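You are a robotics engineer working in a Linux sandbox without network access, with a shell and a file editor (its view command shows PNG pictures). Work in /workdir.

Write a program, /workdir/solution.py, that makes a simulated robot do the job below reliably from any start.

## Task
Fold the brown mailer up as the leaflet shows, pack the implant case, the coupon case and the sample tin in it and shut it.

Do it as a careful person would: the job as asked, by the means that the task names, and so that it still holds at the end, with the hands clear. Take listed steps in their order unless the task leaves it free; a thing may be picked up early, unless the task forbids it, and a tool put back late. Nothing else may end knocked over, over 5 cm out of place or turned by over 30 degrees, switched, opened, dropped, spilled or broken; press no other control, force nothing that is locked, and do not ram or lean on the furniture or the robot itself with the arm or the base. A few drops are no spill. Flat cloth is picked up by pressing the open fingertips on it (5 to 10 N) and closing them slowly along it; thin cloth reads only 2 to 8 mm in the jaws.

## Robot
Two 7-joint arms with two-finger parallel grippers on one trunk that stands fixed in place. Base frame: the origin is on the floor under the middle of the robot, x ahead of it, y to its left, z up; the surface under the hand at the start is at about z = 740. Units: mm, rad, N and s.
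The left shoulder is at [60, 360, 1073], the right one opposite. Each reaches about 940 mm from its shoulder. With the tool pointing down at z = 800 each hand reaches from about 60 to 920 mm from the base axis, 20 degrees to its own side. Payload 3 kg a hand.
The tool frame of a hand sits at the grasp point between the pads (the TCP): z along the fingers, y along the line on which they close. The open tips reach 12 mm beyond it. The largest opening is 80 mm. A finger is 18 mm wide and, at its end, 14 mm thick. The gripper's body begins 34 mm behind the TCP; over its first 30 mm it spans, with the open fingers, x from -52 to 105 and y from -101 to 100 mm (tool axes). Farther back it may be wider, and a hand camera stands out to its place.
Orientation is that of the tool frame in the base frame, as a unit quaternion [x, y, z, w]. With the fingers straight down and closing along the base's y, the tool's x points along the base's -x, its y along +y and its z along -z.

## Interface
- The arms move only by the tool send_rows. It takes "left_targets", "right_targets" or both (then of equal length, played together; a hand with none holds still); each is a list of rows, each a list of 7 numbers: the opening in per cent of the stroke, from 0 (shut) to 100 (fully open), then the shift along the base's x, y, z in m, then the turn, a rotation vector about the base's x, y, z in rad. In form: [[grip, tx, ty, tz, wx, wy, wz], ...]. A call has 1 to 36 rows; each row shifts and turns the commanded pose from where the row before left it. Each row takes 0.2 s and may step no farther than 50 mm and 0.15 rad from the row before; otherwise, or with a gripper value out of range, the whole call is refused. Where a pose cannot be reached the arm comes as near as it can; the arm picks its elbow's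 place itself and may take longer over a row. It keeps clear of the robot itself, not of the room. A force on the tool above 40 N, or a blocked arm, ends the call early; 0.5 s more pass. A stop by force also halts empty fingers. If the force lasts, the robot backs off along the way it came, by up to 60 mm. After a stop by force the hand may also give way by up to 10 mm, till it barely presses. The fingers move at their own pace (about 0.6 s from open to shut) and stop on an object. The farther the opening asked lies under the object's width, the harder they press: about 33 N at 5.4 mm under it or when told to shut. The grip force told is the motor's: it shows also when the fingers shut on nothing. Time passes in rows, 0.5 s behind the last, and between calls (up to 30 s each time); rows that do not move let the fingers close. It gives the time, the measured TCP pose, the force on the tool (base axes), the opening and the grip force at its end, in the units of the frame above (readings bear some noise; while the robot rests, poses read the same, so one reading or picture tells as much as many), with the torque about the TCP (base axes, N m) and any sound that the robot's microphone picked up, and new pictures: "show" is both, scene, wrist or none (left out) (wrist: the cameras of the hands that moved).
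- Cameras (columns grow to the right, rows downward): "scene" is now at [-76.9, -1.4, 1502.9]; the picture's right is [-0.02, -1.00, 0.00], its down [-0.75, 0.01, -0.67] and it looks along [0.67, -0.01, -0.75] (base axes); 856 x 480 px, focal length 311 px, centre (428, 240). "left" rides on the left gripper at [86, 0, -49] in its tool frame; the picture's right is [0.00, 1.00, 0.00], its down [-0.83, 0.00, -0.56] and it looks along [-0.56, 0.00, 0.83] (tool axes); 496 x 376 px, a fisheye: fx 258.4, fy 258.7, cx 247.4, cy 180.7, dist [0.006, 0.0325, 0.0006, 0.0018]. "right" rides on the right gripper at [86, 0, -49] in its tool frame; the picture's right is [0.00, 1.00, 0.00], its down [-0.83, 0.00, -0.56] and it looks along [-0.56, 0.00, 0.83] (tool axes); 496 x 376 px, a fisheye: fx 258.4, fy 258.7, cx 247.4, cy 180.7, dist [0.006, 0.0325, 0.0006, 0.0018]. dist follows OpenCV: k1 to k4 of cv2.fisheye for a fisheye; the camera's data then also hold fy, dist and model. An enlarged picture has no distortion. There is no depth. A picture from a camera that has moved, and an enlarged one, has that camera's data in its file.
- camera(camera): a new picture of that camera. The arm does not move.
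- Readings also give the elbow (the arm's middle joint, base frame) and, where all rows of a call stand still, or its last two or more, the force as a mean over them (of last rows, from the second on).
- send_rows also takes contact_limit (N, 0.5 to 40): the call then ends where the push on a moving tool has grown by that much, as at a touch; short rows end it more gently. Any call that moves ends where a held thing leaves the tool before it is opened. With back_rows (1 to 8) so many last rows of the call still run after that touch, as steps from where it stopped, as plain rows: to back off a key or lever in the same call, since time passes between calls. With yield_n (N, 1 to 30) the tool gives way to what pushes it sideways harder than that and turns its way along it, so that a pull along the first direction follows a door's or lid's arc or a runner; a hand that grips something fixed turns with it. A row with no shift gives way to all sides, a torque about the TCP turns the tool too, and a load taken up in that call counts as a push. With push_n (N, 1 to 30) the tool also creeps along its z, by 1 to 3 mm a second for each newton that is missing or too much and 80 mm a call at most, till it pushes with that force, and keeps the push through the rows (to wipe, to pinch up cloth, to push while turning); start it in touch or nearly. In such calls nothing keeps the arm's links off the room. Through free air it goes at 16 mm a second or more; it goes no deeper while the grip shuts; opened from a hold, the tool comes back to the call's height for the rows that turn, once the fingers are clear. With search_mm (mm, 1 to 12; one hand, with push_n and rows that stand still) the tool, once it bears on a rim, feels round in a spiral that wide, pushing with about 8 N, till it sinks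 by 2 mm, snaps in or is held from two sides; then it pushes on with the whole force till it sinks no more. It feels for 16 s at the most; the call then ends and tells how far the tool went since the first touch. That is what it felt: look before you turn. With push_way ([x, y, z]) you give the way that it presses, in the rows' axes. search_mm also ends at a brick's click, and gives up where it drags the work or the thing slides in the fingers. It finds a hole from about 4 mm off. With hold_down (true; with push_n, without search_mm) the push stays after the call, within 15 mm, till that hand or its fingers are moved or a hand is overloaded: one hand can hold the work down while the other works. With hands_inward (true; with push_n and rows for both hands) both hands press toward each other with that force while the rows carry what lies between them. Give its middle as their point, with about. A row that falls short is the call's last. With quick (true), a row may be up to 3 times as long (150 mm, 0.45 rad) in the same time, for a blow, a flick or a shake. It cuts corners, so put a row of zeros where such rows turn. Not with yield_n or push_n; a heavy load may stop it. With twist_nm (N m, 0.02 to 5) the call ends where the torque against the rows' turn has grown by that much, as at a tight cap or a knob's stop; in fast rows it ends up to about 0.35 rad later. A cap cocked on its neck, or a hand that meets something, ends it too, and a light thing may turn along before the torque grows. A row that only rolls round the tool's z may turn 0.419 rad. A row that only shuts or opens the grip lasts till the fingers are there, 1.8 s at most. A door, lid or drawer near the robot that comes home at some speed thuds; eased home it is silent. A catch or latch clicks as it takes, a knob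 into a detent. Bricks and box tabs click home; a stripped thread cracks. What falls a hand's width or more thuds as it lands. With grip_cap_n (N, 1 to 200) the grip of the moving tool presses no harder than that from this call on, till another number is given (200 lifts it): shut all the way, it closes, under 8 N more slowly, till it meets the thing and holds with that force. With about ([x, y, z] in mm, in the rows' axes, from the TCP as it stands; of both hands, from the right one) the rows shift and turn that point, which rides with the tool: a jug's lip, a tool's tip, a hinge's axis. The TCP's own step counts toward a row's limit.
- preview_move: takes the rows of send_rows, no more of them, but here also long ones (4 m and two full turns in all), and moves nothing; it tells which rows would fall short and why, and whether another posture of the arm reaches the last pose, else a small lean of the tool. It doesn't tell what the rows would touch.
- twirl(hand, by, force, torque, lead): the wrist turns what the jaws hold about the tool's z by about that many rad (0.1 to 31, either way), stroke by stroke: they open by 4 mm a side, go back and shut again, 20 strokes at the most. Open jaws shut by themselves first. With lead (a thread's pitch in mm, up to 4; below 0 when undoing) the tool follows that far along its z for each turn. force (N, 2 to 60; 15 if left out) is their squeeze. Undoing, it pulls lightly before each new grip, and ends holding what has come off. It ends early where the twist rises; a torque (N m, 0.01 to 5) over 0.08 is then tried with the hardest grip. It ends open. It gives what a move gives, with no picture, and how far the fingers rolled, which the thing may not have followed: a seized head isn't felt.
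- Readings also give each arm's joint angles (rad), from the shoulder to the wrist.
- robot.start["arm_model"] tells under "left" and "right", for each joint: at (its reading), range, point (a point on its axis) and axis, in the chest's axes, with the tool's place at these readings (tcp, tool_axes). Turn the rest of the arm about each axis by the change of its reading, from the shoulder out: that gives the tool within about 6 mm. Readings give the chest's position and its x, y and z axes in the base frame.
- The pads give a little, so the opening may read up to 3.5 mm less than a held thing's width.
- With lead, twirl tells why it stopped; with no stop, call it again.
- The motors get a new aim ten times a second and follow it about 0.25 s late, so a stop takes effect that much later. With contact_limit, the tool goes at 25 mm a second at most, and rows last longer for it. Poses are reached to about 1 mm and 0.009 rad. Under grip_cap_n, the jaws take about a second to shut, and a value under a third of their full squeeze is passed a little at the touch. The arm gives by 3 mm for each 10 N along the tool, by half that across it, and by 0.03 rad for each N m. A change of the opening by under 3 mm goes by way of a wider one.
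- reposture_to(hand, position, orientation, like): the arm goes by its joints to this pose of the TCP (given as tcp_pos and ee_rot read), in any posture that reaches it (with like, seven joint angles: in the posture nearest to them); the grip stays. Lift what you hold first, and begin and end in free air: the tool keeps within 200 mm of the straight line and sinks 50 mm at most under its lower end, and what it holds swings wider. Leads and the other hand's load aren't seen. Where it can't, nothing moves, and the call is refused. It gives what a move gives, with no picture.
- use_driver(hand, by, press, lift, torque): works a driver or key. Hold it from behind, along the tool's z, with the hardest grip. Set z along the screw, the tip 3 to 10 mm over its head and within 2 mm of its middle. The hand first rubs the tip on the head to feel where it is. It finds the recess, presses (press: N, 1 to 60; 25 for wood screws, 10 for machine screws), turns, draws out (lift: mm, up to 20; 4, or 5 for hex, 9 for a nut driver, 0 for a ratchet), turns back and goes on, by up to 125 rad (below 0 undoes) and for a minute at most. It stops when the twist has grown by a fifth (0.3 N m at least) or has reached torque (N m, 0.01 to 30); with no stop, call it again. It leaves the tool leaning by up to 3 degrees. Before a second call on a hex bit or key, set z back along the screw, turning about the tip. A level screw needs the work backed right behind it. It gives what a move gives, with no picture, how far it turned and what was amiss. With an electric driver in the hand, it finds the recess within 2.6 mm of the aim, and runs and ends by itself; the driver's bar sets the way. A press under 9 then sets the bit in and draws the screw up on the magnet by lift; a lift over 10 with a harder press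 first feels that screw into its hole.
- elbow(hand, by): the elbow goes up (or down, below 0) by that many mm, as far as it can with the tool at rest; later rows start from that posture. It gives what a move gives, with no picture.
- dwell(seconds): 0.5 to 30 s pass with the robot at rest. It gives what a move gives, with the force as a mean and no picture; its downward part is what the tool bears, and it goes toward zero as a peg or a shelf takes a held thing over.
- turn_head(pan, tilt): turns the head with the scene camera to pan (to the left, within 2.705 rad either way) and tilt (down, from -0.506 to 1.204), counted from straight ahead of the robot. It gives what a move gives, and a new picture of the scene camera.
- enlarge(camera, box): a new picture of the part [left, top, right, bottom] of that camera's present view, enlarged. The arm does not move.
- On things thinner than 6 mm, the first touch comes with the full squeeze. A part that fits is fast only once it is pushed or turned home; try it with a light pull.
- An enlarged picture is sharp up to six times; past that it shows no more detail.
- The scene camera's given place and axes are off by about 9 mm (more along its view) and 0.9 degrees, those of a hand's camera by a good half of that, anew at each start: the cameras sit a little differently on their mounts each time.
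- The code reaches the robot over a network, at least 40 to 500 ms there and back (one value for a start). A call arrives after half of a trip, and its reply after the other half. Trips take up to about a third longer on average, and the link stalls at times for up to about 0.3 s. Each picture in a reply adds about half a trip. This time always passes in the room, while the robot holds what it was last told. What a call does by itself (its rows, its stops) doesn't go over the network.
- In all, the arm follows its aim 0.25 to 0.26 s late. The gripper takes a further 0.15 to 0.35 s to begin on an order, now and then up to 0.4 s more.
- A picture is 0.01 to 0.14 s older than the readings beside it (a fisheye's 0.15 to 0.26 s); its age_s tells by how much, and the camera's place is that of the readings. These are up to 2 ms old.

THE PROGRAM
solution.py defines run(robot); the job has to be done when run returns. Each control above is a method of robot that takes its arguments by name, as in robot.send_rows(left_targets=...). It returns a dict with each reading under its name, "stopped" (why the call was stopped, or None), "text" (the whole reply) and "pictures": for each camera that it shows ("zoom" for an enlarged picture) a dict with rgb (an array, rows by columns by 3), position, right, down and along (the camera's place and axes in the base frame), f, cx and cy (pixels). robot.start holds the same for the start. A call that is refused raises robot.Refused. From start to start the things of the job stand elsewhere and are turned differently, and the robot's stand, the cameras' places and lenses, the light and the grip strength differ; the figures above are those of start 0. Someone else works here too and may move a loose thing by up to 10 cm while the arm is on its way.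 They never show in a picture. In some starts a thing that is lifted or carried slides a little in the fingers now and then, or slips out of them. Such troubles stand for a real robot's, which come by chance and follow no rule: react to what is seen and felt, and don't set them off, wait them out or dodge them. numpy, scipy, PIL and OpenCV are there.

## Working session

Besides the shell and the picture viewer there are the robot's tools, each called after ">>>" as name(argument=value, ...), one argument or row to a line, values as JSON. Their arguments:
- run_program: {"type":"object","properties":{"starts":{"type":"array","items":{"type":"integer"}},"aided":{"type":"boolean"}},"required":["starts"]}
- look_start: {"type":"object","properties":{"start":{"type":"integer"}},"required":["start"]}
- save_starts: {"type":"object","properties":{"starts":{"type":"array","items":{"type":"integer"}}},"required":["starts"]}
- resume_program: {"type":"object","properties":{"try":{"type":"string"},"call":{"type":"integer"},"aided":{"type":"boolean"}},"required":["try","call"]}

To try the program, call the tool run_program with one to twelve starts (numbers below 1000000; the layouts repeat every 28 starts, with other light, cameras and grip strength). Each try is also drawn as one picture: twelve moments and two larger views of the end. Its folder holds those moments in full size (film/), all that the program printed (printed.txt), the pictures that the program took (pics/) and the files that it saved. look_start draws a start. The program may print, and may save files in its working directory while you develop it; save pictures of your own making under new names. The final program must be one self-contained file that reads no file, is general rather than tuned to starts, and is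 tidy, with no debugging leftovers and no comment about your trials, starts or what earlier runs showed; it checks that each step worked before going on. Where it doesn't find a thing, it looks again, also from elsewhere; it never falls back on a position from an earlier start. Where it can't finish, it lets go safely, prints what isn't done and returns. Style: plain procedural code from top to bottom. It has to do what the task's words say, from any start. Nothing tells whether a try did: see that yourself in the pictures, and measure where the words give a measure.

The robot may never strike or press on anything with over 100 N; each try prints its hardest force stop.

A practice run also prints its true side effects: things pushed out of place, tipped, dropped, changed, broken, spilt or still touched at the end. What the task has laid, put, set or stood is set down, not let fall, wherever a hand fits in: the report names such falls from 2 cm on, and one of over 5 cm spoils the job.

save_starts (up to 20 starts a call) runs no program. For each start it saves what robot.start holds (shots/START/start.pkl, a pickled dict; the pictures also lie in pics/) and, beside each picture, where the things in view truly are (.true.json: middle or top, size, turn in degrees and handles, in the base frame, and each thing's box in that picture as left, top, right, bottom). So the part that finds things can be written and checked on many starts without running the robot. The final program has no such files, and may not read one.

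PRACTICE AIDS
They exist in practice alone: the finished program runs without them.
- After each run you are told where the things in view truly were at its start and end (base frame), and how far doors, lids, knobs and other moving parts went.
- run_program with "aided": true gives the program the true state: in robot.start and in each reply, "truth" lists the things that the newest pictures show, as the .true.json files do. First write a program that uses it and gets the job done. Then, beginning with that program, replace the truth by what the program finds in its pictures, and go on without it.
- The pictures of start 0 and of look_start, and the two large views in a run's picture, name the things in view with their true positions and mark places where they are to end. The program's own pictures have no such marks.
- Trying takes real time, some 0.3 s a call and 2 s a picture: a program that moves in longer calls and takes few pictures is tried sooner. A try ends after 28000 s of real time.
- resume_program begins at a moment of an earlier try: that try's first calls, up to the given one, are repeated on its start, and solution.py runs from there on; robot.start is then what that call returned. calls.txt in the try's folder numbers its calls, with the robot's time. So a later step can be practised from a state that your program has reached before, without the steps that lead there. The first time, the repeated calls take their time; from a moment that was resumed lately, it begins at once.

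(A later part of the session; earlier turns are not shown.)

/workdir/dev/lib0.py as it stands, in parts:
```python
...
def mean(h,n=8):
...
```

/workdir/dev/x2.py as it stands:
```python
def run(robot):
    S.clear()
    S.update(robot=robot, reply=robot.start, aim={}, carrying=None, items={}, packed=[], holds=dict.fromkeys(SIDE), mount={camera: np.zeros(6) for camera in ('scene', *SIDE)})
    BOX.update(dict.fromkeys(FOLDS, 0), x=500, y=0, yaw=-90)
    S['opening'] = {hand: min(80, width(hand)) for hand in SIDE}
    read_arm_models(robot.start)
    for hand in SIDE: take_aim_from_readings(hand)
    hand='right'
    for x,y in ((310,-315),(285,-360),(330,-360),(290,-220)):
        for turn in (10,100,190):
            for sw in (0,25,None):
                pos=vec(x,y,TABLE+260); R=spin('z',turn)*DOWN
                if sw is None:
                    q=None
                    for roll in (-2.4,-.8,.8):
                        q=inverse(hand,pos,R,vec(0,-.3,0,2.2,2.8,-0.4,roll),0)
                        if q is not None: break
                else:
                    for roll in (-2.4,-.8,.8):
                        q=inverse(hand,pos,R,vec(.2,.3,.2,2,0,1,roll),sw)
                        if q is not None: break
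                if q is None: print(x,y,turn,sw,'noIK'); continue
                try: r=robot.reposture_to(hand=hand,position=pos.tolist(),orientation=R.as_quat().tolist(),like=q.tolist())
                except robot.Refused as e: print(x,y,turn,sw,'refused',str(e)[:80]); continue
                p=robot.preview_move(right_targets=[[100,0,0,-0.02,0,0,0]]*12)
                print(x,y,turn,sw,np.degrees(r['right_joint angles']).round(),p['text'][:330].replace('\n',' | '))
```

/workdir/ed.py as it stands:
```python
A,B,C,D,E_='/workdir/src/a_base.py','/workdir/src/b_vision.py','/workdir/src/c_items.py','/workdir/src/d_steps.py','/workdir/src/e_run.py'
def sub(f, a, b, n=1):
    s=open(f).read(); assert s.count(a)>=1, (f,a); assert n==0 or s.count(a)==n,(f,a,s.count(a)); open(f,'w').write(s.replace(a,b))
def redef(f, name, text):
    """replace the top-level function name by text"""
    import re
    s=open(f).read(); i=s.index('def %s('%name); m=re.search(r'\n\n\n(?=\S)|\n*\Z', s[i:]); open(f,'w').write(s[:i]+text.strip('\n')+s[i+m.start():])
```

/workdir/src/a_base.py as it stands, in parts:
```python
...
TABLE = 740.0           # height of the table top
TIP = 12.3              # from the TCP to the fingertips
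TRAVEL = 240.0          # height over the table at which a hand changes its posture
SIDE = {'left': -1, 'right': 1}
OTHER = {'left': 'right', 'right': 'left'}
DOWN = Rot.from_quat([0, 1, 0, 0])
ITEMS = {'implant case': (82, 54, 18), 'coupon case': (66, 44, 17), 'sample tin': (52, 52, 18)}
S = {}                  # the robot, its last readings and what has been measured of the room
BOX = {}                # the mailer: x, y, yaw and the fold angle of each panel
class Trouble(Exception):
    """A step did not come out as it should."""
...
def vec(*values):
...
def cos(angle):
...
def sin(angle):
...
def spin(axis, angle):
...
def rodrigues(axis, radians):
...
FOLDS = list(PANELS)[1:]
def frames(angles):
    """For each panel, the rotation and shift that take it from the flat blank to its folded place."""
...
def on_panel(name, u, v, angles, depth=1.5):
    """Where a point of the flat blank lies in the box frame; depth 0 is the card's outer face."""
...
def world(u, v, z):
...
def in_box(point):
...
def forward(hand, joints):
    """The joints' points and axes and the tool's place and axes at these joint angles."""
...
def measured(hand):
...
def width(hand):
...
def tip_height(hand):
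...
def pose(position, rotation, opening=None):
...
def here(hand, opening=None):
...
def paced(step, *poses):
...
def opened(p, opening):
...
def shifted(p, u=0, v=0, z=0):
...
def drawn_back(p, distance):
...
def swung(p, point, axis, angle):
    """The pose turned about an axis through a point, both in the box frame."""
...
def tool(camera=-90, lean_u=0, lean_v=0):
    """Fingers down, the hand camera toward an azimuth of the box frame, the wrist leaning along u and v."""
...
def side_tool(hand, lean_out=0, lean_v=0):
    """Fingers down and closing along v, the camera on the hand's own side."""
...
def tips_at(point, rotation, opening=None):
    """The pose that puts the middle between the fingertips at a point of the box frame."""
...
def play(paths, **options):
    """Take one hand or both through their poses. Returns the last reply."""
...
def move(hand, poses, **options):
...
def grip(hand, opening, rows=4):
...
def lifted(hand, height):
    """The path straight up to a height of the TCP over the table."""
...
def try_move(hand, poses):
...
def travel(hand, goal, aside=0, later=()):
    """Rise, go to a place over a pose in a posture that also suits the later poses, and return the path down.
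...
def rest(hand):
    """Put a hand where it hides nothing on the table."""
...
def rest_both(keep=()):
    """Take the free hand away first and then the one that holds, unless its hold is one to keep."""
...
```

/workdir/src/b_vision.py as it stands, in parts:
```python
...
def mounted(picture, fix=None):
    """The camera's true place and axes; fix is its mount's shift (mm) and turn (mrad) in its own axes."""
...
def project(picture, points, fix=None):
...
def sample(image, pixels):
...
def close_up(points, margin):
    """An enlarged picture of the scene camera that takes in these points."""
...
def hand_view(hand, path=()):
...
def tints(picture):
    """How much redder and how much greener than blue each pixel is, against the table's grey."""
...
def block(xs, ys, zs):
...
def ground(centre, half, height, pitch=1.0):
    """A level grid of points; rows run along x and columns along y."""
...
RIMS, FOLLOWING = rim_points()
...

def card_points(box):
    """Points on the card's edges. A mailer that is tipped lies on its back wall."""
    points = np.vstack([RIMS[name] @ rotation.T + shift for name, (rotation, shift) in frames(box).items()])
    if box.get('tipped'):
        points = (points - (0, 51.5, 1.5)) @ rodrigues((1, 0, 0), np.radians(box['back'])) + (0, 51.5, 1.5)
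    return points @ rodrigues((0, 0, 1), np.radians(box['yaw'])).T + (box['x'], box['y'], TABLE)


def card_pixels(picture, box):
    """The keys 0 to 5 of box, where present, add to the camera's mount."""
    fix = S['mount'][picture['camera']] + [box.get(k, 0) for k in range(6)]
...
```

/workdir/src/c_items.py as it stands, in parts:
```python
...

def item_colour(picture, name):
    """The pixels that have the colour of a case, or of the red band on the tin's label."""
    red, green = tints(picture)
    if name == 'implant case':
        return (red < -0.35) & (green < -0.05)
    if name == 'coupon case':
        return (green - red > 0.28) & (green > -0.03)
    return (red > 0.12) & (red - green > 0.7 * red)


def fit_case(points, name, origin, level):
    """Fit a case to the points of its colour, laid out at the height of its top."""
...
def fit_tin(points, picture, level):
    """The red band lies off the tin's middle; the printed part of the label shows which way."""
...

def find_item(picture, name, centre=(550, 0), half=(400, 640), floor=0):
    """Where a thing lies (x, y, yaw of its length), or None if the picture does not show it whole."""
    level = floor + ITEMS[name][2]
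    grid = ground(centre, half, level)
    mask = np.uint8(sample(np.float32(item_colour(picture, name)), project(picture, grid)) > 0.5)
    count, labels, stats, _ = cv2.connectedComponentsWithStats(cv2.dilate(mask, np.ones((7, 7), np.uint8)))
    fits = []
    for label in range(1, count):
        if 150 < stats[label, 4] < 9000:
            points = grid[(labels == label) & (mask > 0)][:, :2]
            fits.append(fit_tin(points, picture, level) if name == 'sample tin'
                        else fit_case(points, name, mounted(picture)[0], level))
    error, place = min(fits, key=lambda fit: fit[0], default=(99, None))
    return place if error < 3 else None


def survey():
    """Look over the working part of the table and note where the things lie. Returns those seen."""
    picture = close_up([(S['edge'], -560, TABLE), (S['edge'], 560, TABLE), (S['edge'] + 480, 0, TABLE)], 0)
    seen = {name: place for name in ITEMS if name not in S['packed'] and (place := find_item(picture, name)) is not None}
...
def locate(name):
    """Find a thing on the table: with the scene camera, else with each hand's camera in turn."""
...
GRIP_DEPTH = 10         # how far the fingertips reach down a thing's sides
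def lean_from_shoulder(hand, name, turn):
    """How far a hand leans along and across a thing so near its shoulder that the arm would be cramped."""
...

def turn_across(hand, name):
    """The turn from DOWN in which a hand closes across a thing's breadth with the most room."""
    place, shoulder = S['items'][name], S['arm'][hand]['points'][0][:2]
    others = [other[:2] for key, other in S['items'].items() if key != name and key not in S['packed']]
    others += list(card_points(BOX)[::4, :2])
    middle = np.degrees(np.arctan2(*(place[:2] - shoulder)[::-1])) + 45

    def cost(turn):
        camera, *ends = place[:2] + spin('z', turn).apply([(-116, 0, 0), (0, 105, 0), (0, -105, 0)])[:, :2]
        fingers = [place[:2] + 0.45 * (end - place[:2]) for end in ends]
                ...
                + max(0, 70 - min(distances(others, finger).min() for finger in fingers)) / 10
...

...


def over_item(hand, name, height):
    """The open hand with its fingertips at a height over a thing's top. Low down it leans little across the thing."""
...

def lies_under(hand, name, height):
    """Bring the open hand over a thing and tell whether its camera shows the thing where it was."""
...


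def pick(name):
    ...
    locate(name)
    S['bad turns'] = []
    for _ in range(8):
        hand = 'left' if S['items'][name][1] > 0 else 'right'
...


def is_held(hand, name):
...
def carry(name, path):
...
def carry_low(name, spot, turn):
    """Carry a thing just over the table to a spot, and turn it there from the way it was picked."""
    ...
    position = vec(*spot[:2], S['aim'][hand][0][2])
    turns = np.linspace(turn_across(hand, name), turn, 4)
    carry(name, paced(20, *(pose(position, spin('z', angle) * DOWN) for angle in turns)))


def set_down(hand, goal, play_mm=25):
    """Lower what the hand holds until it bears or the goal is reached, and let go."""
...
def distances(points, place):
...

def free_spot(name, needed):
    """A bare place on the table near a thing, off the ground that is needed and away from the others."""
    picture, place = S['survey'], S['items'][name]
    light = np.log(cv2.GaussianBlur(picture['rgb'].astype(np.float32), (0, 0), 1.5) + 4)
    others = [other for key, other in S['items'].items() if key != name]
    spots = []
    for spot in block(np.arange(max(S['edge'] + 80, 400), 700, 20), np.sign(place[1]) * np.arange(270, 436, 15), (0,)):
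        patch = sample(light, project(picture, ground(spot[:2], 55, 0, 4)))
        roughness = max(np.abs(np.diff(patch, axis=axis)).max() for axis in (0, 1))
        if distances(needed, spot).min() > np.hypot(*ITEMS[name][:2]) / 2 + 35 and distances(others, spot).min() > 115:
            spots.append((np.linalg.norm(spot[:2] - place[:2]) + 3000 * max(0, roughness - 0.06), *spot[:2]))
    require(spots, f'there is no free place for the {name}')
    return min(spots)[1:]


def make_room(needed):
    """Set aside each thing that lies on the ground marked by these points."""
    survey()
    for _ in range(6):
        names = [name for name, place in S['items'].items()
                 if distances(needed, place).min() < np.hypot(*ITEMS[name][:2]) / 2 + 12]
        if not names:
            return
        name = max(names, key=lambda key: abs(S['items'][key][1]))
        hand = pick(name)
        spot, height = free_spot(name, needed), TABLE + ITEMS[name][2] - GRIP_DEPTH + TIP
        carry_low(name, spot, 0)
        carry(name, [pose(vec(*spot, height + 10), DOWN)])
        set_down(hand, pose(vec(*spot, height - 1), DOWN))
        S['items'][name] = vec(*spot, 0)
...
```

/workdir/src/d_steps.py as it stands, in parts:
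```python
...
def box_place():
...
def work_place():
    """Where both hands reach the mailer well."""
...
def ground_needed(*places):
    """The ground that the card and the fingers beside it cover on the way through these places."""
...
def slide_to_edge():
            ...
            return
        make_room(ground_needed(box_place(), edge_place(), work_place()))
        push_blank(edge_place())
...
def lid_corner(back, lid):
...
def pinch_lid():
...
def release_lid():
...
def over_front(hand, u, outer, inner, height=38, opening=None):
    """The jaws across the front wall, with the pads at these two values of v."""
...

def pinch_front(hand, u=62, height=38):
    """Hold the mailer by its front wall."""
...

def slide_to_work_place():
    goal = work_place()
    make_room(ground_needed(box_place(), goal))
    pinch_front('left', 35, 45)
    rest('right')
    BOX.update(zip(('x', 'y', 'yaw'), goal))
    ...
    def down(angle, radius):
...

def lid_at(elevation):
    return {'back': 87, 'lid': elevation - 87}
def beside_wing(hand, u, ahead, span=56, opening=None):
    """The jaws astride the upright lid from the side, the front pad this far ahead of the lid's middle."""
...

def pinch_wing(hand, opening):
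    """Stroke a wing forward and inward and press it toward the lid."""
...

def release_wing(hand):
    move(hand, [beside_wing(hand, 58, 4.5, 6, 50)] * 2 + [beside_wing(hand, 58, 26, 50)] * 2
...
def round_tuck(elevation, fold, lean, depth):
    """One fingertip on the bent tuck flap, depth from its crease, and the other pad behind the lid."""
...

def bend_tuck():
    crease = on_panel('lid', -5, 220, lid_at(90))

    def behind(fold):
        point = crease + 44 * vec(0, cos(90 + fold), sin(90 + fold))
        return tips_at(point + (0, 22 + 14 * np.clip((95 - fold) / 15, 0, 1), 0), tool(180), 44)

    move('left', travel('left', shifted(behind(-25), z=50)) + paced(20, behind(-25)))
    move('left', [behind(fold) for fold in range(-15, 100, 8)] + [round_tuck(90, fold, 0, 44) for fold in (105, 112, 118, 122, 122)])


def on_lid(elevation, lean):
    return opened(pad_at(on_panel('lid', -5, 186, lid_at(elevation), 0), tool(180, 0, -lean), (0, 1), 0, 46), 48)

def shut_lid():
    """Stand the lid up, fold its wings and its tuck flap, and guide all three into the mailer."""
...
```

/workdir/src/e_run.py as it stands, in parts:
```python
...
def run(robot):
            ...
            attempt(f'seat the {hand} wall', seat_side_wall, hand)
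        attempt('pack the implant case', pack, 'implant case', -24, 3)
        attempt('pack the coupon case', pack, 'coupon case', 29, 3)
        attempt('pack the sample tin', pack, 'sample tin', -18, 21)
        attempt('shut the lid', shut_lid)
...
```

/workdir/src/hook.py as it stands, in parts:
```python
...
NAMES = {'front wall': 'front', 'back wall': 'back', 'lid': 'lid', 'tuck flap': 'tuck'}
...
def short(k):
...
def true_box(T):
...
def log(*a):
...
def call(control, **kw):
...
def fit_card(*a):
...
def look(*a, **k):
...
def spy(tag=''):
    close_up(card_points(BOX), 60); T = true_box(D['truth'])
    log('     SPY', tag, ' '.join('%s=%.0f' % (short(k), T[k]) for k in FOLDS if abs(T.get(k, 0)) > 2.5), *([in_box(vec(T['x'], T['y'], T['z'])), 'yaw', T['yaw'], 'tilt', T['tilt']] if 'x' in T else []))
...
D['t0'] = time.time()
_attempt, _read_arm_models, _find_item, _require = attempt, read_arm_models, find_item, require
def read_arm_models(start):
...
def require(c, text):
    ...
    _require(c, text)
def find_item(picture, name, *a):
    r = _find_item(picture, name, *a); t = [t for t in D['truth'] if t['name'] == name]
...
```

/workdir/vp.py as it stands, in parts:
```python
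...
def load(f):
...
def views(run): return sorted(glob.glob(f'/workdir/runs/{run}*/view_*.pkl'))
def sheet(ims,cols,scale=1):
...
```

```bash
cd /workdir; cp -r src dev/src_098; cat > /tmp/e.py <<'E'
exec(open('ed.py').read())
# --- tipped mailer
redef(B,'card_points','''
def card_points(box):
    """Points on the card's edges. A mailer that is tipped rests on its back crease and on what lies lowest behind it."""
    points = np.vstack([RIMS[name] @ rotation.T + shift for name, (rotation, shift) in frames(box).items()])
    if box.get('tipped'):
        points -= (0, 51.5, 0)
        _, v, z = points[points[:, 1] > 25].T
        points = points @ rodrigues((1, 0, 0), np.arctan2(z, v).min()) + (0, 51.5, 0)
    return points @ rodrigues((0, 0, 1), np.radians(box['yaw'])).T + (box['x'], box['y'], TABLE)
''')
# --- items
redef(C,'item_colour','''
def item_colour(picture, name, strength):
    """The pixels that have the colour of a case, or of the red band on the tin's label."""
    red, green = tints(picture)
    if name == 'implant case':
        return (red < -0.35 * strength) & (green < -0.05 * strength)
    if name == 'coupon case':
        return (green - red > 0.28 * strength) & (green > -0.03)
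    return (red > 0.12 * strength) & (red - green > 0.7 * red)
''')
redef(C,'find_item','''
def find_item(picture, name, centre=(550, 0), half=(400, 640), floor=0):
    """Where a thing lies (x, y, yaw of its length), or None. A sheen pales its colour, so a weak one counts too."""
    level = floor + ITEMS[name][2]
    grid = ground(centre, half, level)
    for strength in (1, 0.5):
        mask = np.uint8(sample(np.float32(item_colour(picture, name, strength)), project(picture, grid)) > 0.5)
        count, labels, stats, _ = cv2.connectedComponentsWithStats(cv2.dilate(mask, np.ones((7, 7), np.uint8)))
        fits = []
        for label in range(1, count):
            if 150 < stats[label, 4] < 9000:
                points = grid[(labels == label) & (mask > 0)][:, :2]
                fits.append(fit_tin(points, picture, level) if name == 'sample tin'
                            else fit_case(points, name, mounted(picture)[0], level))
        error, place = min(fits, key=lambda fit: fit[0], default=(99, None))
        if error < 3:
            return place
    return None
''')
redef(C,'turn_across','''
def in_the_way(name, turn):
    """What the open fingers or the gripper's body would meet on the way down to a thing."""
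    solids = {'mailer': card_points(BOX)}
    for other, (x, y, yaw) in S['items'].items():
        if other != name and other not in S['packed']:
            top = block(np.linspace(-0.5, 0.5, 9), np.linspace(-0.5, 0.5, 7), (1,)) * ITEMS[other]
            solids[other] = spin('z', yaw).apply(top) + (x, y, TABLE)
    met = []
    for other, points in solids.items():
        x, y, z = spin('z', -turn).apply(points - (*S['items'][name][:2], TABLE)).T
        fingers = (abs(x) < 13) & (abs(y) < 60) & (z > 6)
        body = ((abs(x) < 36) & (abs(y) < 108) | (abs(x + 27) < 85) & (abs(y) < 36)) & (z > 48)
        if np.any(fingers | body):
            met.append(other)
    return met


def turn_across(hand, name):
    """The turn from DOWN in which a hand closes across a thing's breadth with the most room."""
    place, shoulder = S['items'][name], S['arm'][hand]['points'][0][:2]
    middle = np.degrees(np.arctan2(*(place[:2] - shoulder)[::-1])) + 45

    def cost(turn):
        ends = place[:2] + spin('z', turn).apply([(-116, 0, 0), (0, 105, 0), (0, -105, 0)])[:, :2]
        return (((turn - middle) / 130) ** 4 + abs(turn) / 300 + max(0, 165 - distances(ends, shoulder).min()) / 15
                + abs(lean_from_shoulder(hand, name, turn)[1]) / 8 + 8 * len(in_the_way(name, turn))
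                + 5 * sum(abs(turn - bad) < 40 for bad in S['bad turns']))

    turns = np.arange(0, 360, 30) if name == 'sample tin' else place[2] + vec(0, 180)
    return min((turns - middle + 180) % 360 - 180 + middle, key=cost)


def hand_for(name):
    return 'left' if S['items'][name][1] > 0 else 'right'


def hemmed_in_by(name):
    return in_the_way(name, turn_across(hand_for(name), name))
''')
redef(C,'lies_under','''
def lies_under(hand, name, height, trusting):
    """Bring the open hand over a thing and tell whether its camera shows the thing where it was.

    When trusting, a picture that shows no such thing leaves the scene camera's word standing.
    """
    place, over = S['items'][name], over_item(hand, name, height)
    position, rotation = measured(hand)
    near = np.linalg.norm(position - over[0]) < 130 and (rotation * over[1].inv()).magnitude() < 0.8
    if not try_move(hand, paced(20, over) if near else travel(hand, over)):
        S['bad turns'].append(turn_across(hand, name))
        return False
    seen = find_item(hand_view(hand), name, place[:2], 170)
    if seen is None:
        if not trusting and height > 40:
            locate(name)
        return trusting
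    if np.linalg.norm(seen[:2] - place[:2]) < 6 and (name == 'sample tin' or abs(sin(seen[2] - place[2])) < 0.1):
        return True
    S['items'][name] = seen
    return False
''')
redef(C,'pick','''
def pick(name, needed):
    """Take a thing by its top and lift it a little. Returns the hand. The round tin gives way to a case."""
    locate(name)
    S['bad turns'] = []
    for count in range(8):
        if 'sample tin' in hemmed_in_by(name):
            set_aside('sample tin', needed)
            S['bad turns'] = []
        require('mailer' not in hemmed_in_by(name), f'the {name} lies too near the mailer')
        hand, trusting = hand_for(name), count in (3, 6)
        rest(OTHER[hand])
        if lies_under(hand, name, 43, trusting) and lies_under(hand, name, 8, trusting):
            if not move(hand, paced(5, over_item(hand, name, -GRIP_DEPTH)), contact_limit=6)['stopped']:
                grip(hand, 0)
                if is_held(hand, name):
                    S['carrying'], S['picked turn'] = hand, turn_across(hand, name)
                    carry(name, paced(8, shifted(here(hand), z=25)))
                    return hand
                grip(hand, 80)
            try_move(hand, lifted(hand, 73))
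            locate(name)
        elif tip_height(hand) < 55:
            try_move(hand, lifted(hand, 73))
    raise Trouble(f'the hand did not get hold of the {name}')
''')
sub(C,"np.linspace(turn_across(hand, name), turn, 4)","np.linspace(S['picked turn'], turn, 4)")
redef(C,'free_spot','''
def free_spot(name, needed):
    """A bare place on the table near a thing, off the ground that is needed and away from the others."""
    picture, place = S['survey'], S['items'][name]
    light = np.log(cv2.GaussianBlur(picture['rgb'].astype(np.float32), (0, 0), 1.5) + 4)
    others = [other for key, other in S['items'].items() if key != name]
    side, radius, spots = np.sign(place[1]), np.hypot(*ITEMS[name][:2]) / 2, []
    for x, y, _ in block(np.arange(max(S['edge'] + 70, 390), 720, 20), np.arange(270, 570, 15), (0,)):
        spot, beyond = vec(x, side * y), max(0, y - 435) / 2
        patch = sample(light, project(picture, ground((x, side * (y - beyond)), (55, 55 + beyond), 0, 4)))
        roughness = max(np.abs(np.diff(patch, axis=axis)).max() for axis in (0, 1))
        room, apart = distances(needed, spot).min() - radius, distances(others, spot).min()
        if room > 16 and apart > 90 and (roughness < 0.06 or not beyond):
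            spots.append((np.linalg.norm(spot - place[:2]) + 3000 * max(0, roughness - 0.06) + max(0, 320 - y)
                          + 10 * max(0, 35 - room) + 5 * max(0, 120 - apart), *spot))
    require(spots, f'there is no free place for the {name}')
    return min(spots)[1:]


def set_aside(name, needed):
    hand = pick(name, needed)
    spot, height = free_spot(name, needed), TABLE + ITEMS[name][2] - GRIP_DEPTH + TIP
    carry_low(name, spot, 0)
    carry(name, [pose(vec(*spot, height + 10), DOWN)])
    set_down(hand, pose(vec(*spot, height - 1), DOWN))
    S['items'][name] = vec(*spot, 0)
    rest(hand)
    survey()
''')
redef(C,'make_room','''
def make_room(needed):
    """Set aside each thing that lies on the ground marked by these points."""
    survey()
    for _ in range(6):
        names = [name for name, place in S['items'].items()
                 if distances(needed, place).min() < np.hypot(*ITEMS[name][:2]) / 2 + 12]
        if not names:
            return
        set_aside(max(names, key=lambda name: abs(S['items'][name][1])), needed)
    raise Trouble('things still lie in the way')
''')
# --- front pinch, sliding
redef(D,'pinch_front','''
def pinch_front(hand, u=62):
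    """Hold the mailer by its front wall. On the way down the palm rights a mailer that has tipped backward."""
    if S['holds'][hand] != ('front', u):
        high, middle, low = (over_front(hand, u, -80, -8, height) for height in (110, 55, LOWEST))
        move(hand, travel(hand, high) + paced(20, middle) + paced(7, low))
        move(hand, [over_front(hand, u, -53, -50, LOWEST, opening) for opening in (32, 32, 16, 0, 0, 0, 0)])
        require(1.5 < width(hand) < 5, 'the front wall is not in the fingers')
        S['holds'][hand] = ('front', u)


def slide_to(goal):
    pinch_front('left', 35)
    rest('right')
    BOX.update(zip(('x', 'y', 'yaw'), goal))
    move('left', paced(8, over_front('left', 35, -53, -50, LOWEST, 0)))
    rest('left')
    look()
    require(np.all(np.abs(goal - box_place()) < (15, 15, 5)), 'the mailer is not at its place')
''')
redef(D,'slide_to_work_place','''
def slide_to_work_place():
    make_room(ground_needed(box_place(), work_place()))
    slide_to(work_place())
''')
sub(A,"SIDE = {","LOWEST = 28.0           # height of the fingertips when the gripper's body is just over the mailer's walls\nSIDE = {")
redef(D,'pack','''
def is_inside(place):
    return place is not None and np.all(np.abs(in_box(vec(*place[:2], 0))[:2]) < (70, 35))


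def shows_inside(hand, name):
    """Look down into the mailer for a thing, on its floor or on the other things."""
    picture = hand_view(hand, travel(hand, tips_at((0, 45, 150), tool(-90))))
    rest(hand)
    return any(is_inside(find_item(picture, name, world(0, 0, 0)[:2], 130, floor)) for floor in (3, 21, 38))


def put_in(name, u):
    """Put a thing into the mailer at u, as low as the hand's body allows. The mailer makes way for the hand."""
    if 'mailer' in hemmed_in_by(name):
        slide_to(box_place() + (0, SIDE[hand_for(name)] * 70, 0))
    hand, rotation = pick(name, ground_needed(box_place(), box_place())), tool(-90)
    carry_low(name, world(SIDE[hand] * 270, 4, 0), BOX['yaw'] + 90)
    carry(name, paced(25, tips_at((SIDE[hand] * 215, 4, 100), rotation), tips_at((u, 4, 100), rotation)))
    carry(name, paced(15, tips_at((u, 4, 52), rotation)))
    set_down(hand, tips_at((u, 4, LOWEST - 0.5), rotation), 10)
    require(shows_inside(hand, name), f'the {name} is not in the mailer')


def pack(name, u):
    rest_both()
    look()
    on_table = name in survey() and not is_inside(S['items'][name])
    if on_table or not shows_inside('left', name):
        put_in(name, u)
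    S['packed'].append(name)
''')
sub(E_,"'implant case', -24, 3)","'implant case', -24)"); sub(E_,"'coupon case', 29, 3)","'coupon case', 29)"); sub(E_,"'sample tin', -18, 21)","'sample tin', -18)")
sub(E_,"items={}, packed=[], holds","items={}, packed=[], holds")
sub(E_,"    BOX.update(dict.fromkeys(FOLDS, 0), x=500","    S['bad turns'] = []\n    BOX.update(dict.fromkeys(FOLDS, 0), x=500")
# --- lid
redef(D,'pinch_wing','''
def with_lid(p, angle=LID_TILT):
    """A pose that has gone along with the upright lid as it tilts forward."""
    return swung(p, on_panel('lid', 0, 120.5, lid_at(90)), (1, 0, 0), angle)


def stroke_wing(hand):
    """Stroke a wing forward and in, until it is a little past square."""
    later = [beside_wing(hand, 70, 26), with_lid(beside_wing(hand, 70, 26))]
    move(hand, travel(hand, beside_wing(hand, 175, -34), later=later) + paced(20, beside_wing(hand, 120, -34)))
    move(hand, [beside_wing(hand, 82 + 40 * cos(angle), 40 * sin(angle) - 14) for angle in range(-20, 91, 8)]
         + [beside_wing(hand, 78, 26)] * 2)


def clamp_wing(hand):
    """Press the wing toward the lid, far enough to make it stand; its spring holds the lid between the pads."""
    span = max(WING_GAP, 6)
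    move(hand, [beside_wing(hand, u, 26) for u in (73, 68, 63, 58)]
         + [beside_wing(hand, 58, 1.5 + gap / 2, gap) for gap in (48, 36, 24, 16)]
         + [beside_wing(hand, 58, span - 1.5, span, WING_GAP)] * 4)
''')
redef(D,'release_wing','''
def leave_wing(hand, u):
    """Draw the hand off sideways from the tilted lid."""
    move(hand, [with_lid(beside_wing(hand, u + out, 27)) for out in (0, 0, 6, 14, 28, 50, 80, 110)])
''')
sub(D,"def lid_at(elevation):","LID_TILT = 28           # the lid's tilt from upright at which its wings have entered the mailer\nWING_GAP = 12\nTUCK = (104, 112)\n\n\ndef lid_at(elevation):")
redef(D,'bend_tuck','''
def bend_tuck():
    crease = on_panel('lid', -5, 220, lid_at(90))

    def behind(fold):
        point = crease + 44 * vec(0, cos(90 + fold), sin(90 + fold))
        return with_lid(tips_at(point + (0, 22 + 14 * np.clip((95 - fold) / 15, 0, 1), 0), tool(180), 44))

    move('left', travel('left', drawn_back(behind(-25), 45), later=[behind(90), on_lid(180, -4)]) + paced(20, behind(-25)))
    move('left', [behind(fold) for fold in range(-15, 100, 8)]
         + [round_tuck(90 + LID_TILT, fold, LID_TILT, 44) for fold in np.linspace(104, TUCK[0], 4)])
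''')
redef(D,'shut_lid','''
def press_lid():
    """Press the lid home, give its crease time to set, and measure its slope from the side."""
    move('left', [on_lid(180, -4), on_lid(182, -4)])
    call('dwell', seconds=6)
    rest('left')
    look({'lid': 91, 'tuck': 89, 'left wing': 90, 'right wing': 93})
    picture = hand_view('left', travel('left', tips_at((-230, 0, 120), side_tool('left', 20), 80)))
    rest('left')
    box, share, _ = fit_card(picture, {**BOX, **lid_at(178)}, {'x': 3, 'y': 3, 'yaw': 1.5, 'lid': 10})
    return box['back'] + box['lid'] if share > 0.5 else 0


def shut_lid():
    """Stand the lid up, fold its wings and its tuck flap, and guide all three into the mailer.

    The left wing and the tuck flap are bent no more than they need, since their spring keeps the lid down.
    """
    rest_both()
    look()
    pinch_lid()
    move('left', [lid_corner(*angles) for angles in np.linspace((BOX['back'], BOX['lid']), (87, 3), 16)])
    S['holds']['left'] = 'lid'
    stroke_wing('right')
    clamp_wing('right')
    S['holds'].update(left=None, right='lid')
    release_lid()
    stroke_wing('left')
    play({hand: [with_lid(here(hand), angle) for angle in np.linspace(3, LID_TILT, 10)] for hand in SIDE})
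    leave_wing('left', 78)
    bend_tuck()
    move('right', [opened(here('right'), 56)] * 2)
    leave_wing('right', 58)
    S['holds']['right'] = None
    rest('right')
    move('left', [round_tuck(e, np.interp(e, (120, 140), TUCK), np.interp(e, (118, 150), (LID_TILT, 20)), 44 - 0.8 * max(0, e - 138))
                  for e in range(120, 151, 3)])
    move('left', [on_lid(elevation, min(19, 173 - elevation)) for elevation in range(153, 178, 3)])
    require(press_lid() > 170, 'the lid is not shut')
''')
E
python3 - < /tmp/e.py; sed -n '/^def beside_wing/,/^def shut_lid/p' src/d_steps.py | head -20; sed -i "s/def find_item(picture, name, \*a):/def find_item(picture, name, *a):/" src/hook.py
cat > /tmp/a.py <<'E'
exec(open('vp.py').read())
import time
# tipped look
for f in views('098_start2')[-7:]:
    p,v=load(f); T=true_box(v['truth'])
    if v['who']!='look': continue
    folds={k:3*2.5 for k in FOLDS if BOX[k]}
    sp={'x':37,'y':37,'yaw':6,**folds}
    for tp in (False,True):
        b,sh,_=fit_card(p,{**BOX,'tipped':tp},sp); print(f[-12:],tp,round(sh,2),[round(b[k],1) for k in('x','y','yaw','back','lid')],[T.get(k) for k in ('x','y','yaw','tilt','back','lid')],[round(BOX[k],1) for k in('x','y')])
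# items
bad=0;n=0;none=0
for f in views('098_')+views('092_'):
    v=pickle.load(open(f,'rb'))
    if v['who'] not in('lies_under',): continue
    p,v=load(f)
    pos=measured(p['camera'])[0]
    t=min([t for t in v['truth'] if t['name'] in ITEMS],key=lambda t:np.linalg.norm(vec(*t['centre'][:2])-pos[:2]))
    r=_find_item(p,t['name'],pos[:2],170); n+=1
    if r is None: none+=1; print(f,t['name'],None)
    elif np.linalg.norm(r[:2]-t['centre'][:2])>4.5: print(f,t['name'],r,t['centre'])
print(n,none)
E
python3 - < /tmp/a.py 2>&1 | tail -30
```

```text
def beside_wing(hand, u, ahead, span=56, opening=None):
    """The jaws astride the upright lid from the side, the front pad this far ahead of the lid's middle."""
    s = SIDE[hand]
    return astride(lid_at(90), vec(s * u, 180.5, 1.5 + ahead - span / 2), 90 - s * 75, -s, span if opening is None else opening)


def with_lid(p, angle=LID_TILT):
    """A pose that has gone along with the upright lid as it tilts forward."""
    return swung(p, on_panel('lid', 0, 120.5, lid_at(90)), (1, 0, 0), angle)


def stroke_wing(hand):
    """Stroke a wing forward and in, until it is a little past square."""
    later = [beside_wing(hand, 70, 26), with_lid(beside_wing(hand, 70, 26))]
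    move(hand, travel(hand, beside_wing(hand, 175, -34), later=later) + paced(20, beside_wing(hand, 120, -34)))
    move(hand, [beside_wing(hand, 82 + 40 * cos(angle), 40 * sin(angle) - 14) for angle in range(-20, 91, 8)]
         + [beside_wing(hand, 78, 26)] * 2)


def clamp_wing(hand):
view_220.pkl False 0.77 [np.float64(494.4), np.float64(-3.2), np.float64(-89.9), np.float64(54.0), np.float64(-52.0)] [492.0, -3.0, -90.0, 1, 53.1, None] [np.float64(491.2), np.float64(-2.3)]
view_220.pkl True 0.65 [np.float64(491.5), np.float64(-3.1), np.float64(-89.9), np.float64(49.3), np.float64(-65.2)] [492.0, -3.0, -90.0, 1, 53.1, None] [np.float64(491.2), np.float64(-2.3)]
view_225.pkl False 0.36 [np.float64(514.8), np.float64(-2.2), np.float64(-91.7), np.float64(34.7), np.float64(-57.1)] [487.0, -4.0, -91.0, 20, None, None] [np.float64(494.4), np.float64(-3.2)]
view_225.pkl True 0.86 [np.float64(483.6), np.float64(-3.7), np.float64(-91.4), np.float64(53.7), np.float64(-47.5)] [487.0, -4.0, -91.0, 20, None, None] [np.float64(494.4), np.float64(-3.2)]
view_226.pkl False 0.49 [np.float64(514.9), np.float64(-4.0), np.float64(-91.7), np.float64(42.8), np.float64(-65.5)] [487.0, -4.0, -91.0, 20, None, None] [np.float64(494.4), np.float64(-3.2)]
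view_226.pkl True 0.9 [np.float64(483.6), np.float64(-3.4), np.float64(-91.5), np.float64(53.9), np.float64(-47.7)] [487.0, -4.0, -91.0, 20, None, None] [np.float64(494.4), np.float64(-3.2)]
view_227.pkl False 0.49 [np.float64(515.0), np.float64(-4.2), np.float64(-91.7), np.float64(42.1), np.float64(-64.7)] [487.0, -4.0, -91.0, 20, None, None] [np.float64(494.4), np.float64(-3.2)]
view_227.pkl True 0.89 [np.float64(483.7), np.float64(-3.4), np.float64(-91.5), np.float64(53.9), np.float64(-47.7)] [487.0, -4.0, -91.0, 20, None, None] [np.float64(494.4), np.float64(-3.2)]
view_228.pkl False 0.44 [np.float64(514.8), np.float64(-3.9), np.float64(-91.7), np.float64(43.1), np.float64(-65.6)] [487.0, -4.0, -91.0, 20, None, None] [np.float64(494.4), np.float64(-3.2)]
view_228.pkl True 0.85 [np.float64(483.6), np.float64(-3.7), np.float64(-91.4), np.float64(53.6), np.float64(-47.4)] [487.0, -4.0, -91.0, 20, None, None] [np.float64(494.4), np.float64(-3.2)]
view_229.pkl False 0.49 [np.float64(515.0), np.float64(-4.1), np.float64(-91.7), np.float64(42.5), np.float64(-65.1)] [487.0, -4.0, -91.0, 20, None, None] [np.float64(494.4), np.float64(-3.2)]
view_229.pkl True 0.9 [np.float64(483.7), np.float64(-3.3), np.float64(-91.5), np.float64(53.9), np.float64(-47.7)] [487.0, -4.0, -91.0, 20, None, None] [np.float64(494.4), np.float64(-3.2)]
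view_230.pkl False 0.49 [np.float64(515.0), np.float64(-4.1), np.float64(-91.7), np.float64(42.5), np.float64(-65.1)] [487.0, -4.0, -91.0, 20, None, None] [np.float64(494.4), np.float64(-3.2)]
view_230.pkl True 0.9 [np.float64(483.7), np.float64(-3.3), np.float64(-91.5), np.float64(53.9), np.float64(-47.7)] [487.0, -4.0, -91.0, 20, None, None] [np.float64(494.4), np.float64(-3.2)]
/workdir/runs/098_start12/view_053.pkl sample tin [ 361.4 -123.   125.3] [374.0, -111.0, 749.0]
/workdir/runs/098_start12/view_055.pkl sample tin [ 361.4 -122.4  125. ] [374.0, -111.0, 749.0]
/workdir/runs/098_start12/view_057.pkl sample tin [ 361.3 -122.2  124.8] [374.0, -111.0, 749.0]
/workdir/runs/098_start3/view_021.pkl coupon case [ 487.  -126.5   91. ] [488.0, -122.0, 748.0]
/workdir/runs/092_start0/view_346.pkl sample tin [ 692.6 -365.5   58. ] [709.0, -366.0, 749.0]
182 0
```

```bash
cd /workdir; cat > /tmp/a.py <<'E'
exec(open('vp.py').read())
ims=[]
for f in views('098_')+views('092_'):
    v=pickle.load(open(f,'rb'))
    if v['who'] not in('lies_under',): continue
    p,v=load(f)
    pos=measured(p['camera'])[0]
    t=min([t for t in v['truth'] if t['name'] in ITEMS],key=lambda t:np.linalg.norm(vec(*t['centre'][:2])-pos[:2]))
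    if t['name']!='sample tin': continue
    r=_find_item(p,t['name'],pos[:2],170)
    key=f.split('/')[-2]
    bad=np.linalg.norm(r[:2]-t['centre'][:2])>4.5
    if bad or (sum(k==key for k,_ in ims)<2):
        g=ground(t['centre'][:2],45,18,0.6); im=sample(p['rgb'],project(p,g)).copy()
        cv2.putText(im,key[-7:]+('BAD' if bad else ''),(2,12),0,0.4,(255,255,0)); ims.append((key,im))
sheet([i for _,i in ims][:27],9)
E
python3 - < /tmp/a.py 2>&1 | tail -30
```

```text
(no output)
```

View /workdir/pics/m.png

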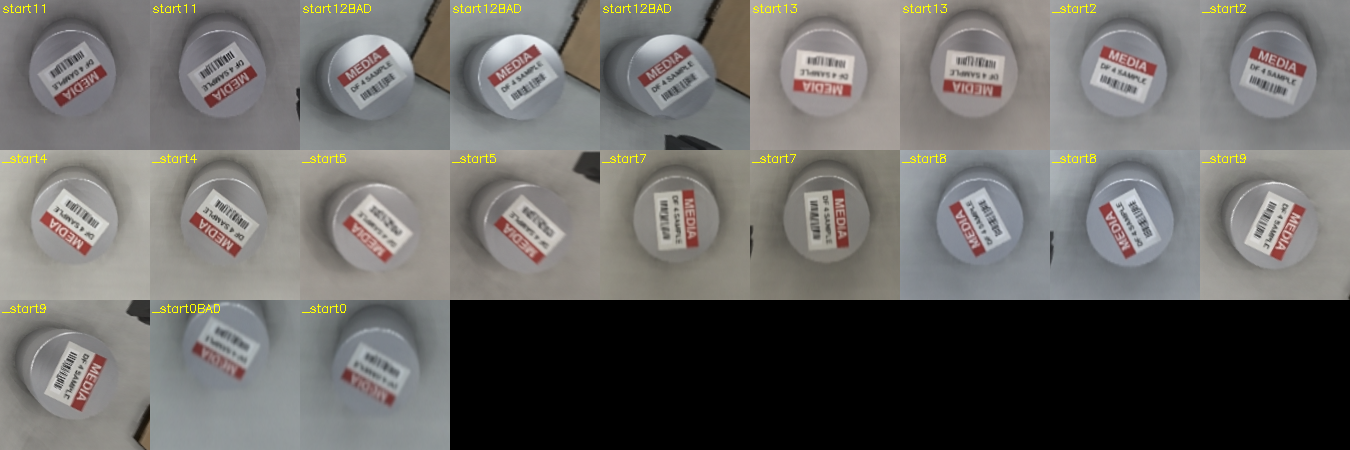

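```bash
cd /workdir; cat > /tmp/e.py <<'E'
exec(open('ed.py').read())
redef(C,'fit_tin','''
def fit_tin(points, picture, level):
    """The red band lies off the tin's middle; the print on the rest of the label shows which way."""
    middle, size, yaw = cv2.minAreaRect(points.astype(np.float32))
    if size[0] < size[1]:
        size, yaw = size[::-1], yaw + 90
    light = np.log(picture['rgb'].astype(np.float32).mean(2) + 4)
    grain = []
    for side in (-1, 1):
        patch = spin('z', yaw).apply(block(np.arange(-11, 12), side * np.arange(6, 15), (0,))) + (*middle, TABLE + level)
        patch = sample(light, project(picture, patch.reshape(23, 9, 3)))
        grain.append(np.abs(patch[:, 4:] - 2 * patch[:, 2:-2] + patch[:, :-4]).mean())
    side = 1 if grain[1] > grain[0] else -1
    error = np.hypot(size[0] - 33, size[1] - 7) / 3
    D['grain']=grain
    return error, vec(*(middle + side * 8.5 * vec(-sin(yaw), cos(yaw))), yaw)
''')
redef(B,'look','''
def look(expected=None):
    """Measure the mailer anew; expected gives a guess for the folds that have just been worked."""
    BOX.update(expected or {})
    folds = {k: 12 if k in (expected or {}) else 3 for k in FOLDS if BOX[k] or k in (expected or {})}
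    for margin, doubt, stances in ((35, 1, (False,)), (130, 2.5, (False, True))):
        picture = close_up(card_points(BOX), margin)
        spread = {'x': 6 * doubt ** 2, 'y': 6 * doubt ** 2, 'yaw': 2.5 * doubt, **{k: s * doubt for k, s in folds.items()}}
        fits = [fit_card(picture, {**BOX, 'tipped': tipped}, spread) for tipped in stances]
        box, share, _ = max(fits, key=lambda fit: fit[1] - 0.1 * fit[0]['tipped'])
        if share > 0.6:
            BOX.update({key: box[key] for key in spread})
            return
    raise Trouble('the mailer does not look as it should')
''')
E
python3 - < /tmp/e.py; grep -n '= look(' src/*.py
cat > /tmp/a.py <<'E'
exec(open('vp.py').read())
res={'lies_under':[], 'survey':[], 'pack':[]}
for f in views('098_')+views('092_')+views('095_')+views('093_')+views('089_')+views('091_'):
    v=pickle.load(open(f,'rb'))
    if v['who'] not in res: continue
    p,v=load(f)
    t=[t for t in v['truth'] if t['name']=='sample tin']
    if not t: continue
    t=t[0]; fl=t['centre'][2]-749
    if v['who']=='lies_under' and np.linalg.norm(measured(p['camera'])[0][:2]-t['centre'][:2])>60: continue
    r=_find_item(p,t['name'],t['centre'][:2],70,fl)
    if r is None: res[v['who']].append((f[14:],None)); continue
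    e=np.linalg.norm(r[:2]-t['centre'][:2]); g=D['grain']
    res[v['who']].append((f[14:],round(e,1),round(max(g)/min(g),1)))
for k,L in res.items():
    ok=[x for x in L if x[1] is not None]
    print(k,len(L),'none',[x[0] for x in L if x[1] is None][:8],'bad',[x for x in ok if x[1]>7],'lowest ratios',sorted(x[2] for x in ok)[:8])
E
python3 - < /tmp/a.py 2>&1 | sed 's/np.float[0-9]*//g' | tail -30
```

```text
lies_under 94 none ['098_start10/view_337.pkl', '098_start10/view_343.pkl', '098_start10/view_349.pkl', '098_start10/view_355.pkl', '098_start10/view_361.pkl', '098_start10/view_367.pkl', '098_start10/view_373.pkl', '098_start10/view_386.pkl'] bad [('092_start0/view_346.pkl', (16.1), (43.4))] lowest ratios [(11.5), (13.6), (17.9), (20.9), (26.4), (27.6), (28.6), (31.4)]
survey 285 none ['098_start12/view_155.pkl', '098_start13/view_111.pkl', '098_start2/view_136.pkl', '098_start5/view_148.pkl', '098_start8/view_129.pkl', '098_start9/view_141.pkl', '095_start1/view_148.pkl'] bad [] lowest ratios [(15.0), (15.4), (17.4), (18.3), (18.5), (18.7), (19.2), (19.7)]
pack 31 none ['098_start10/view_326.pkl', '098_start11/view_332.pkl', '098_start11/view_352.pkl', '098_start4/view_332.pkl', '098_start4/view_350.pkl', '098_start5/view_346.pkl', '098_start5/view_364.pkl', '098_start7/view_327.pkl'] bad [('092_start0/view_340.pkl', (21.2), (1.4))] lowest ratios [(1.4), (4.7), (7.7), (12.4), (12.9), (13.5), (14.3), (17.0)]
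```

```bash
cd /workdir; cat > /tmp/e.py <<'E'
exec(open('ed.py').read())
sub(C,"    D['grain']=grain\n","")
sub(D,"    S['holds']['right'] = None\n    rest('right')\n    move('left', [round_tuck(e","    rest('right')\n    move('left', [round_tuck(e")
E
python3 - < /tmp/e.py
cat > dev/x4.py <<'E'
import os
def spy2(tag):
    close_up(card_points(BOX), 60); out=[]
    for t in D['truth']:
        if 'now' in t and any(k in t['name'] for k in ('lid','tuck','front wall','back wall')): out.append('%s=%.1f(z%d)'%(short(NAMES[t['name'].replace('brown mailer ','')]),t['now'],t['centre'][2]))
        if t['name']=='brown mailer': out.append('box%s yaw%.0f'%(in_box(vec(*t['centre']))[:2],t['yaw']-BOX['yaw']))
    log('   SPY',tag,*out)
def after(name):
    f=globals()[name]
    def g(*a):
        r=f(*a); spy2('%s %s -> %s'%(name,a,r)); return r
    globals()[name]=g
for _n in ('stroke_wing','leave_wing','bend_tuck'): after(_n)
_shut,_press=shut_lid,press_lid
def press_lid():
    spy2('before press'); r=_press(); spy2('pressed, seen %.1f share %s'%(r,D['share'])); call('dwell',seconds=20); spy2('later'); return r
def shut_lid():
    global WING_GAP,TUCK
    k=int(S['edge']+abs(S['robot'].start['left_tcp_pos'][0]))%4
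    WING_GAP,TUCK=((12,(104,112)),(12,(104,112)),(0,(104,112)),(12,(122,112)))[k]
    log('   SPY variant',k,WING_GAP,TUCK,os.getcwd())
    _shut()
E
./mk hook extra=dev/x4.py
```

```text
(no output)
```

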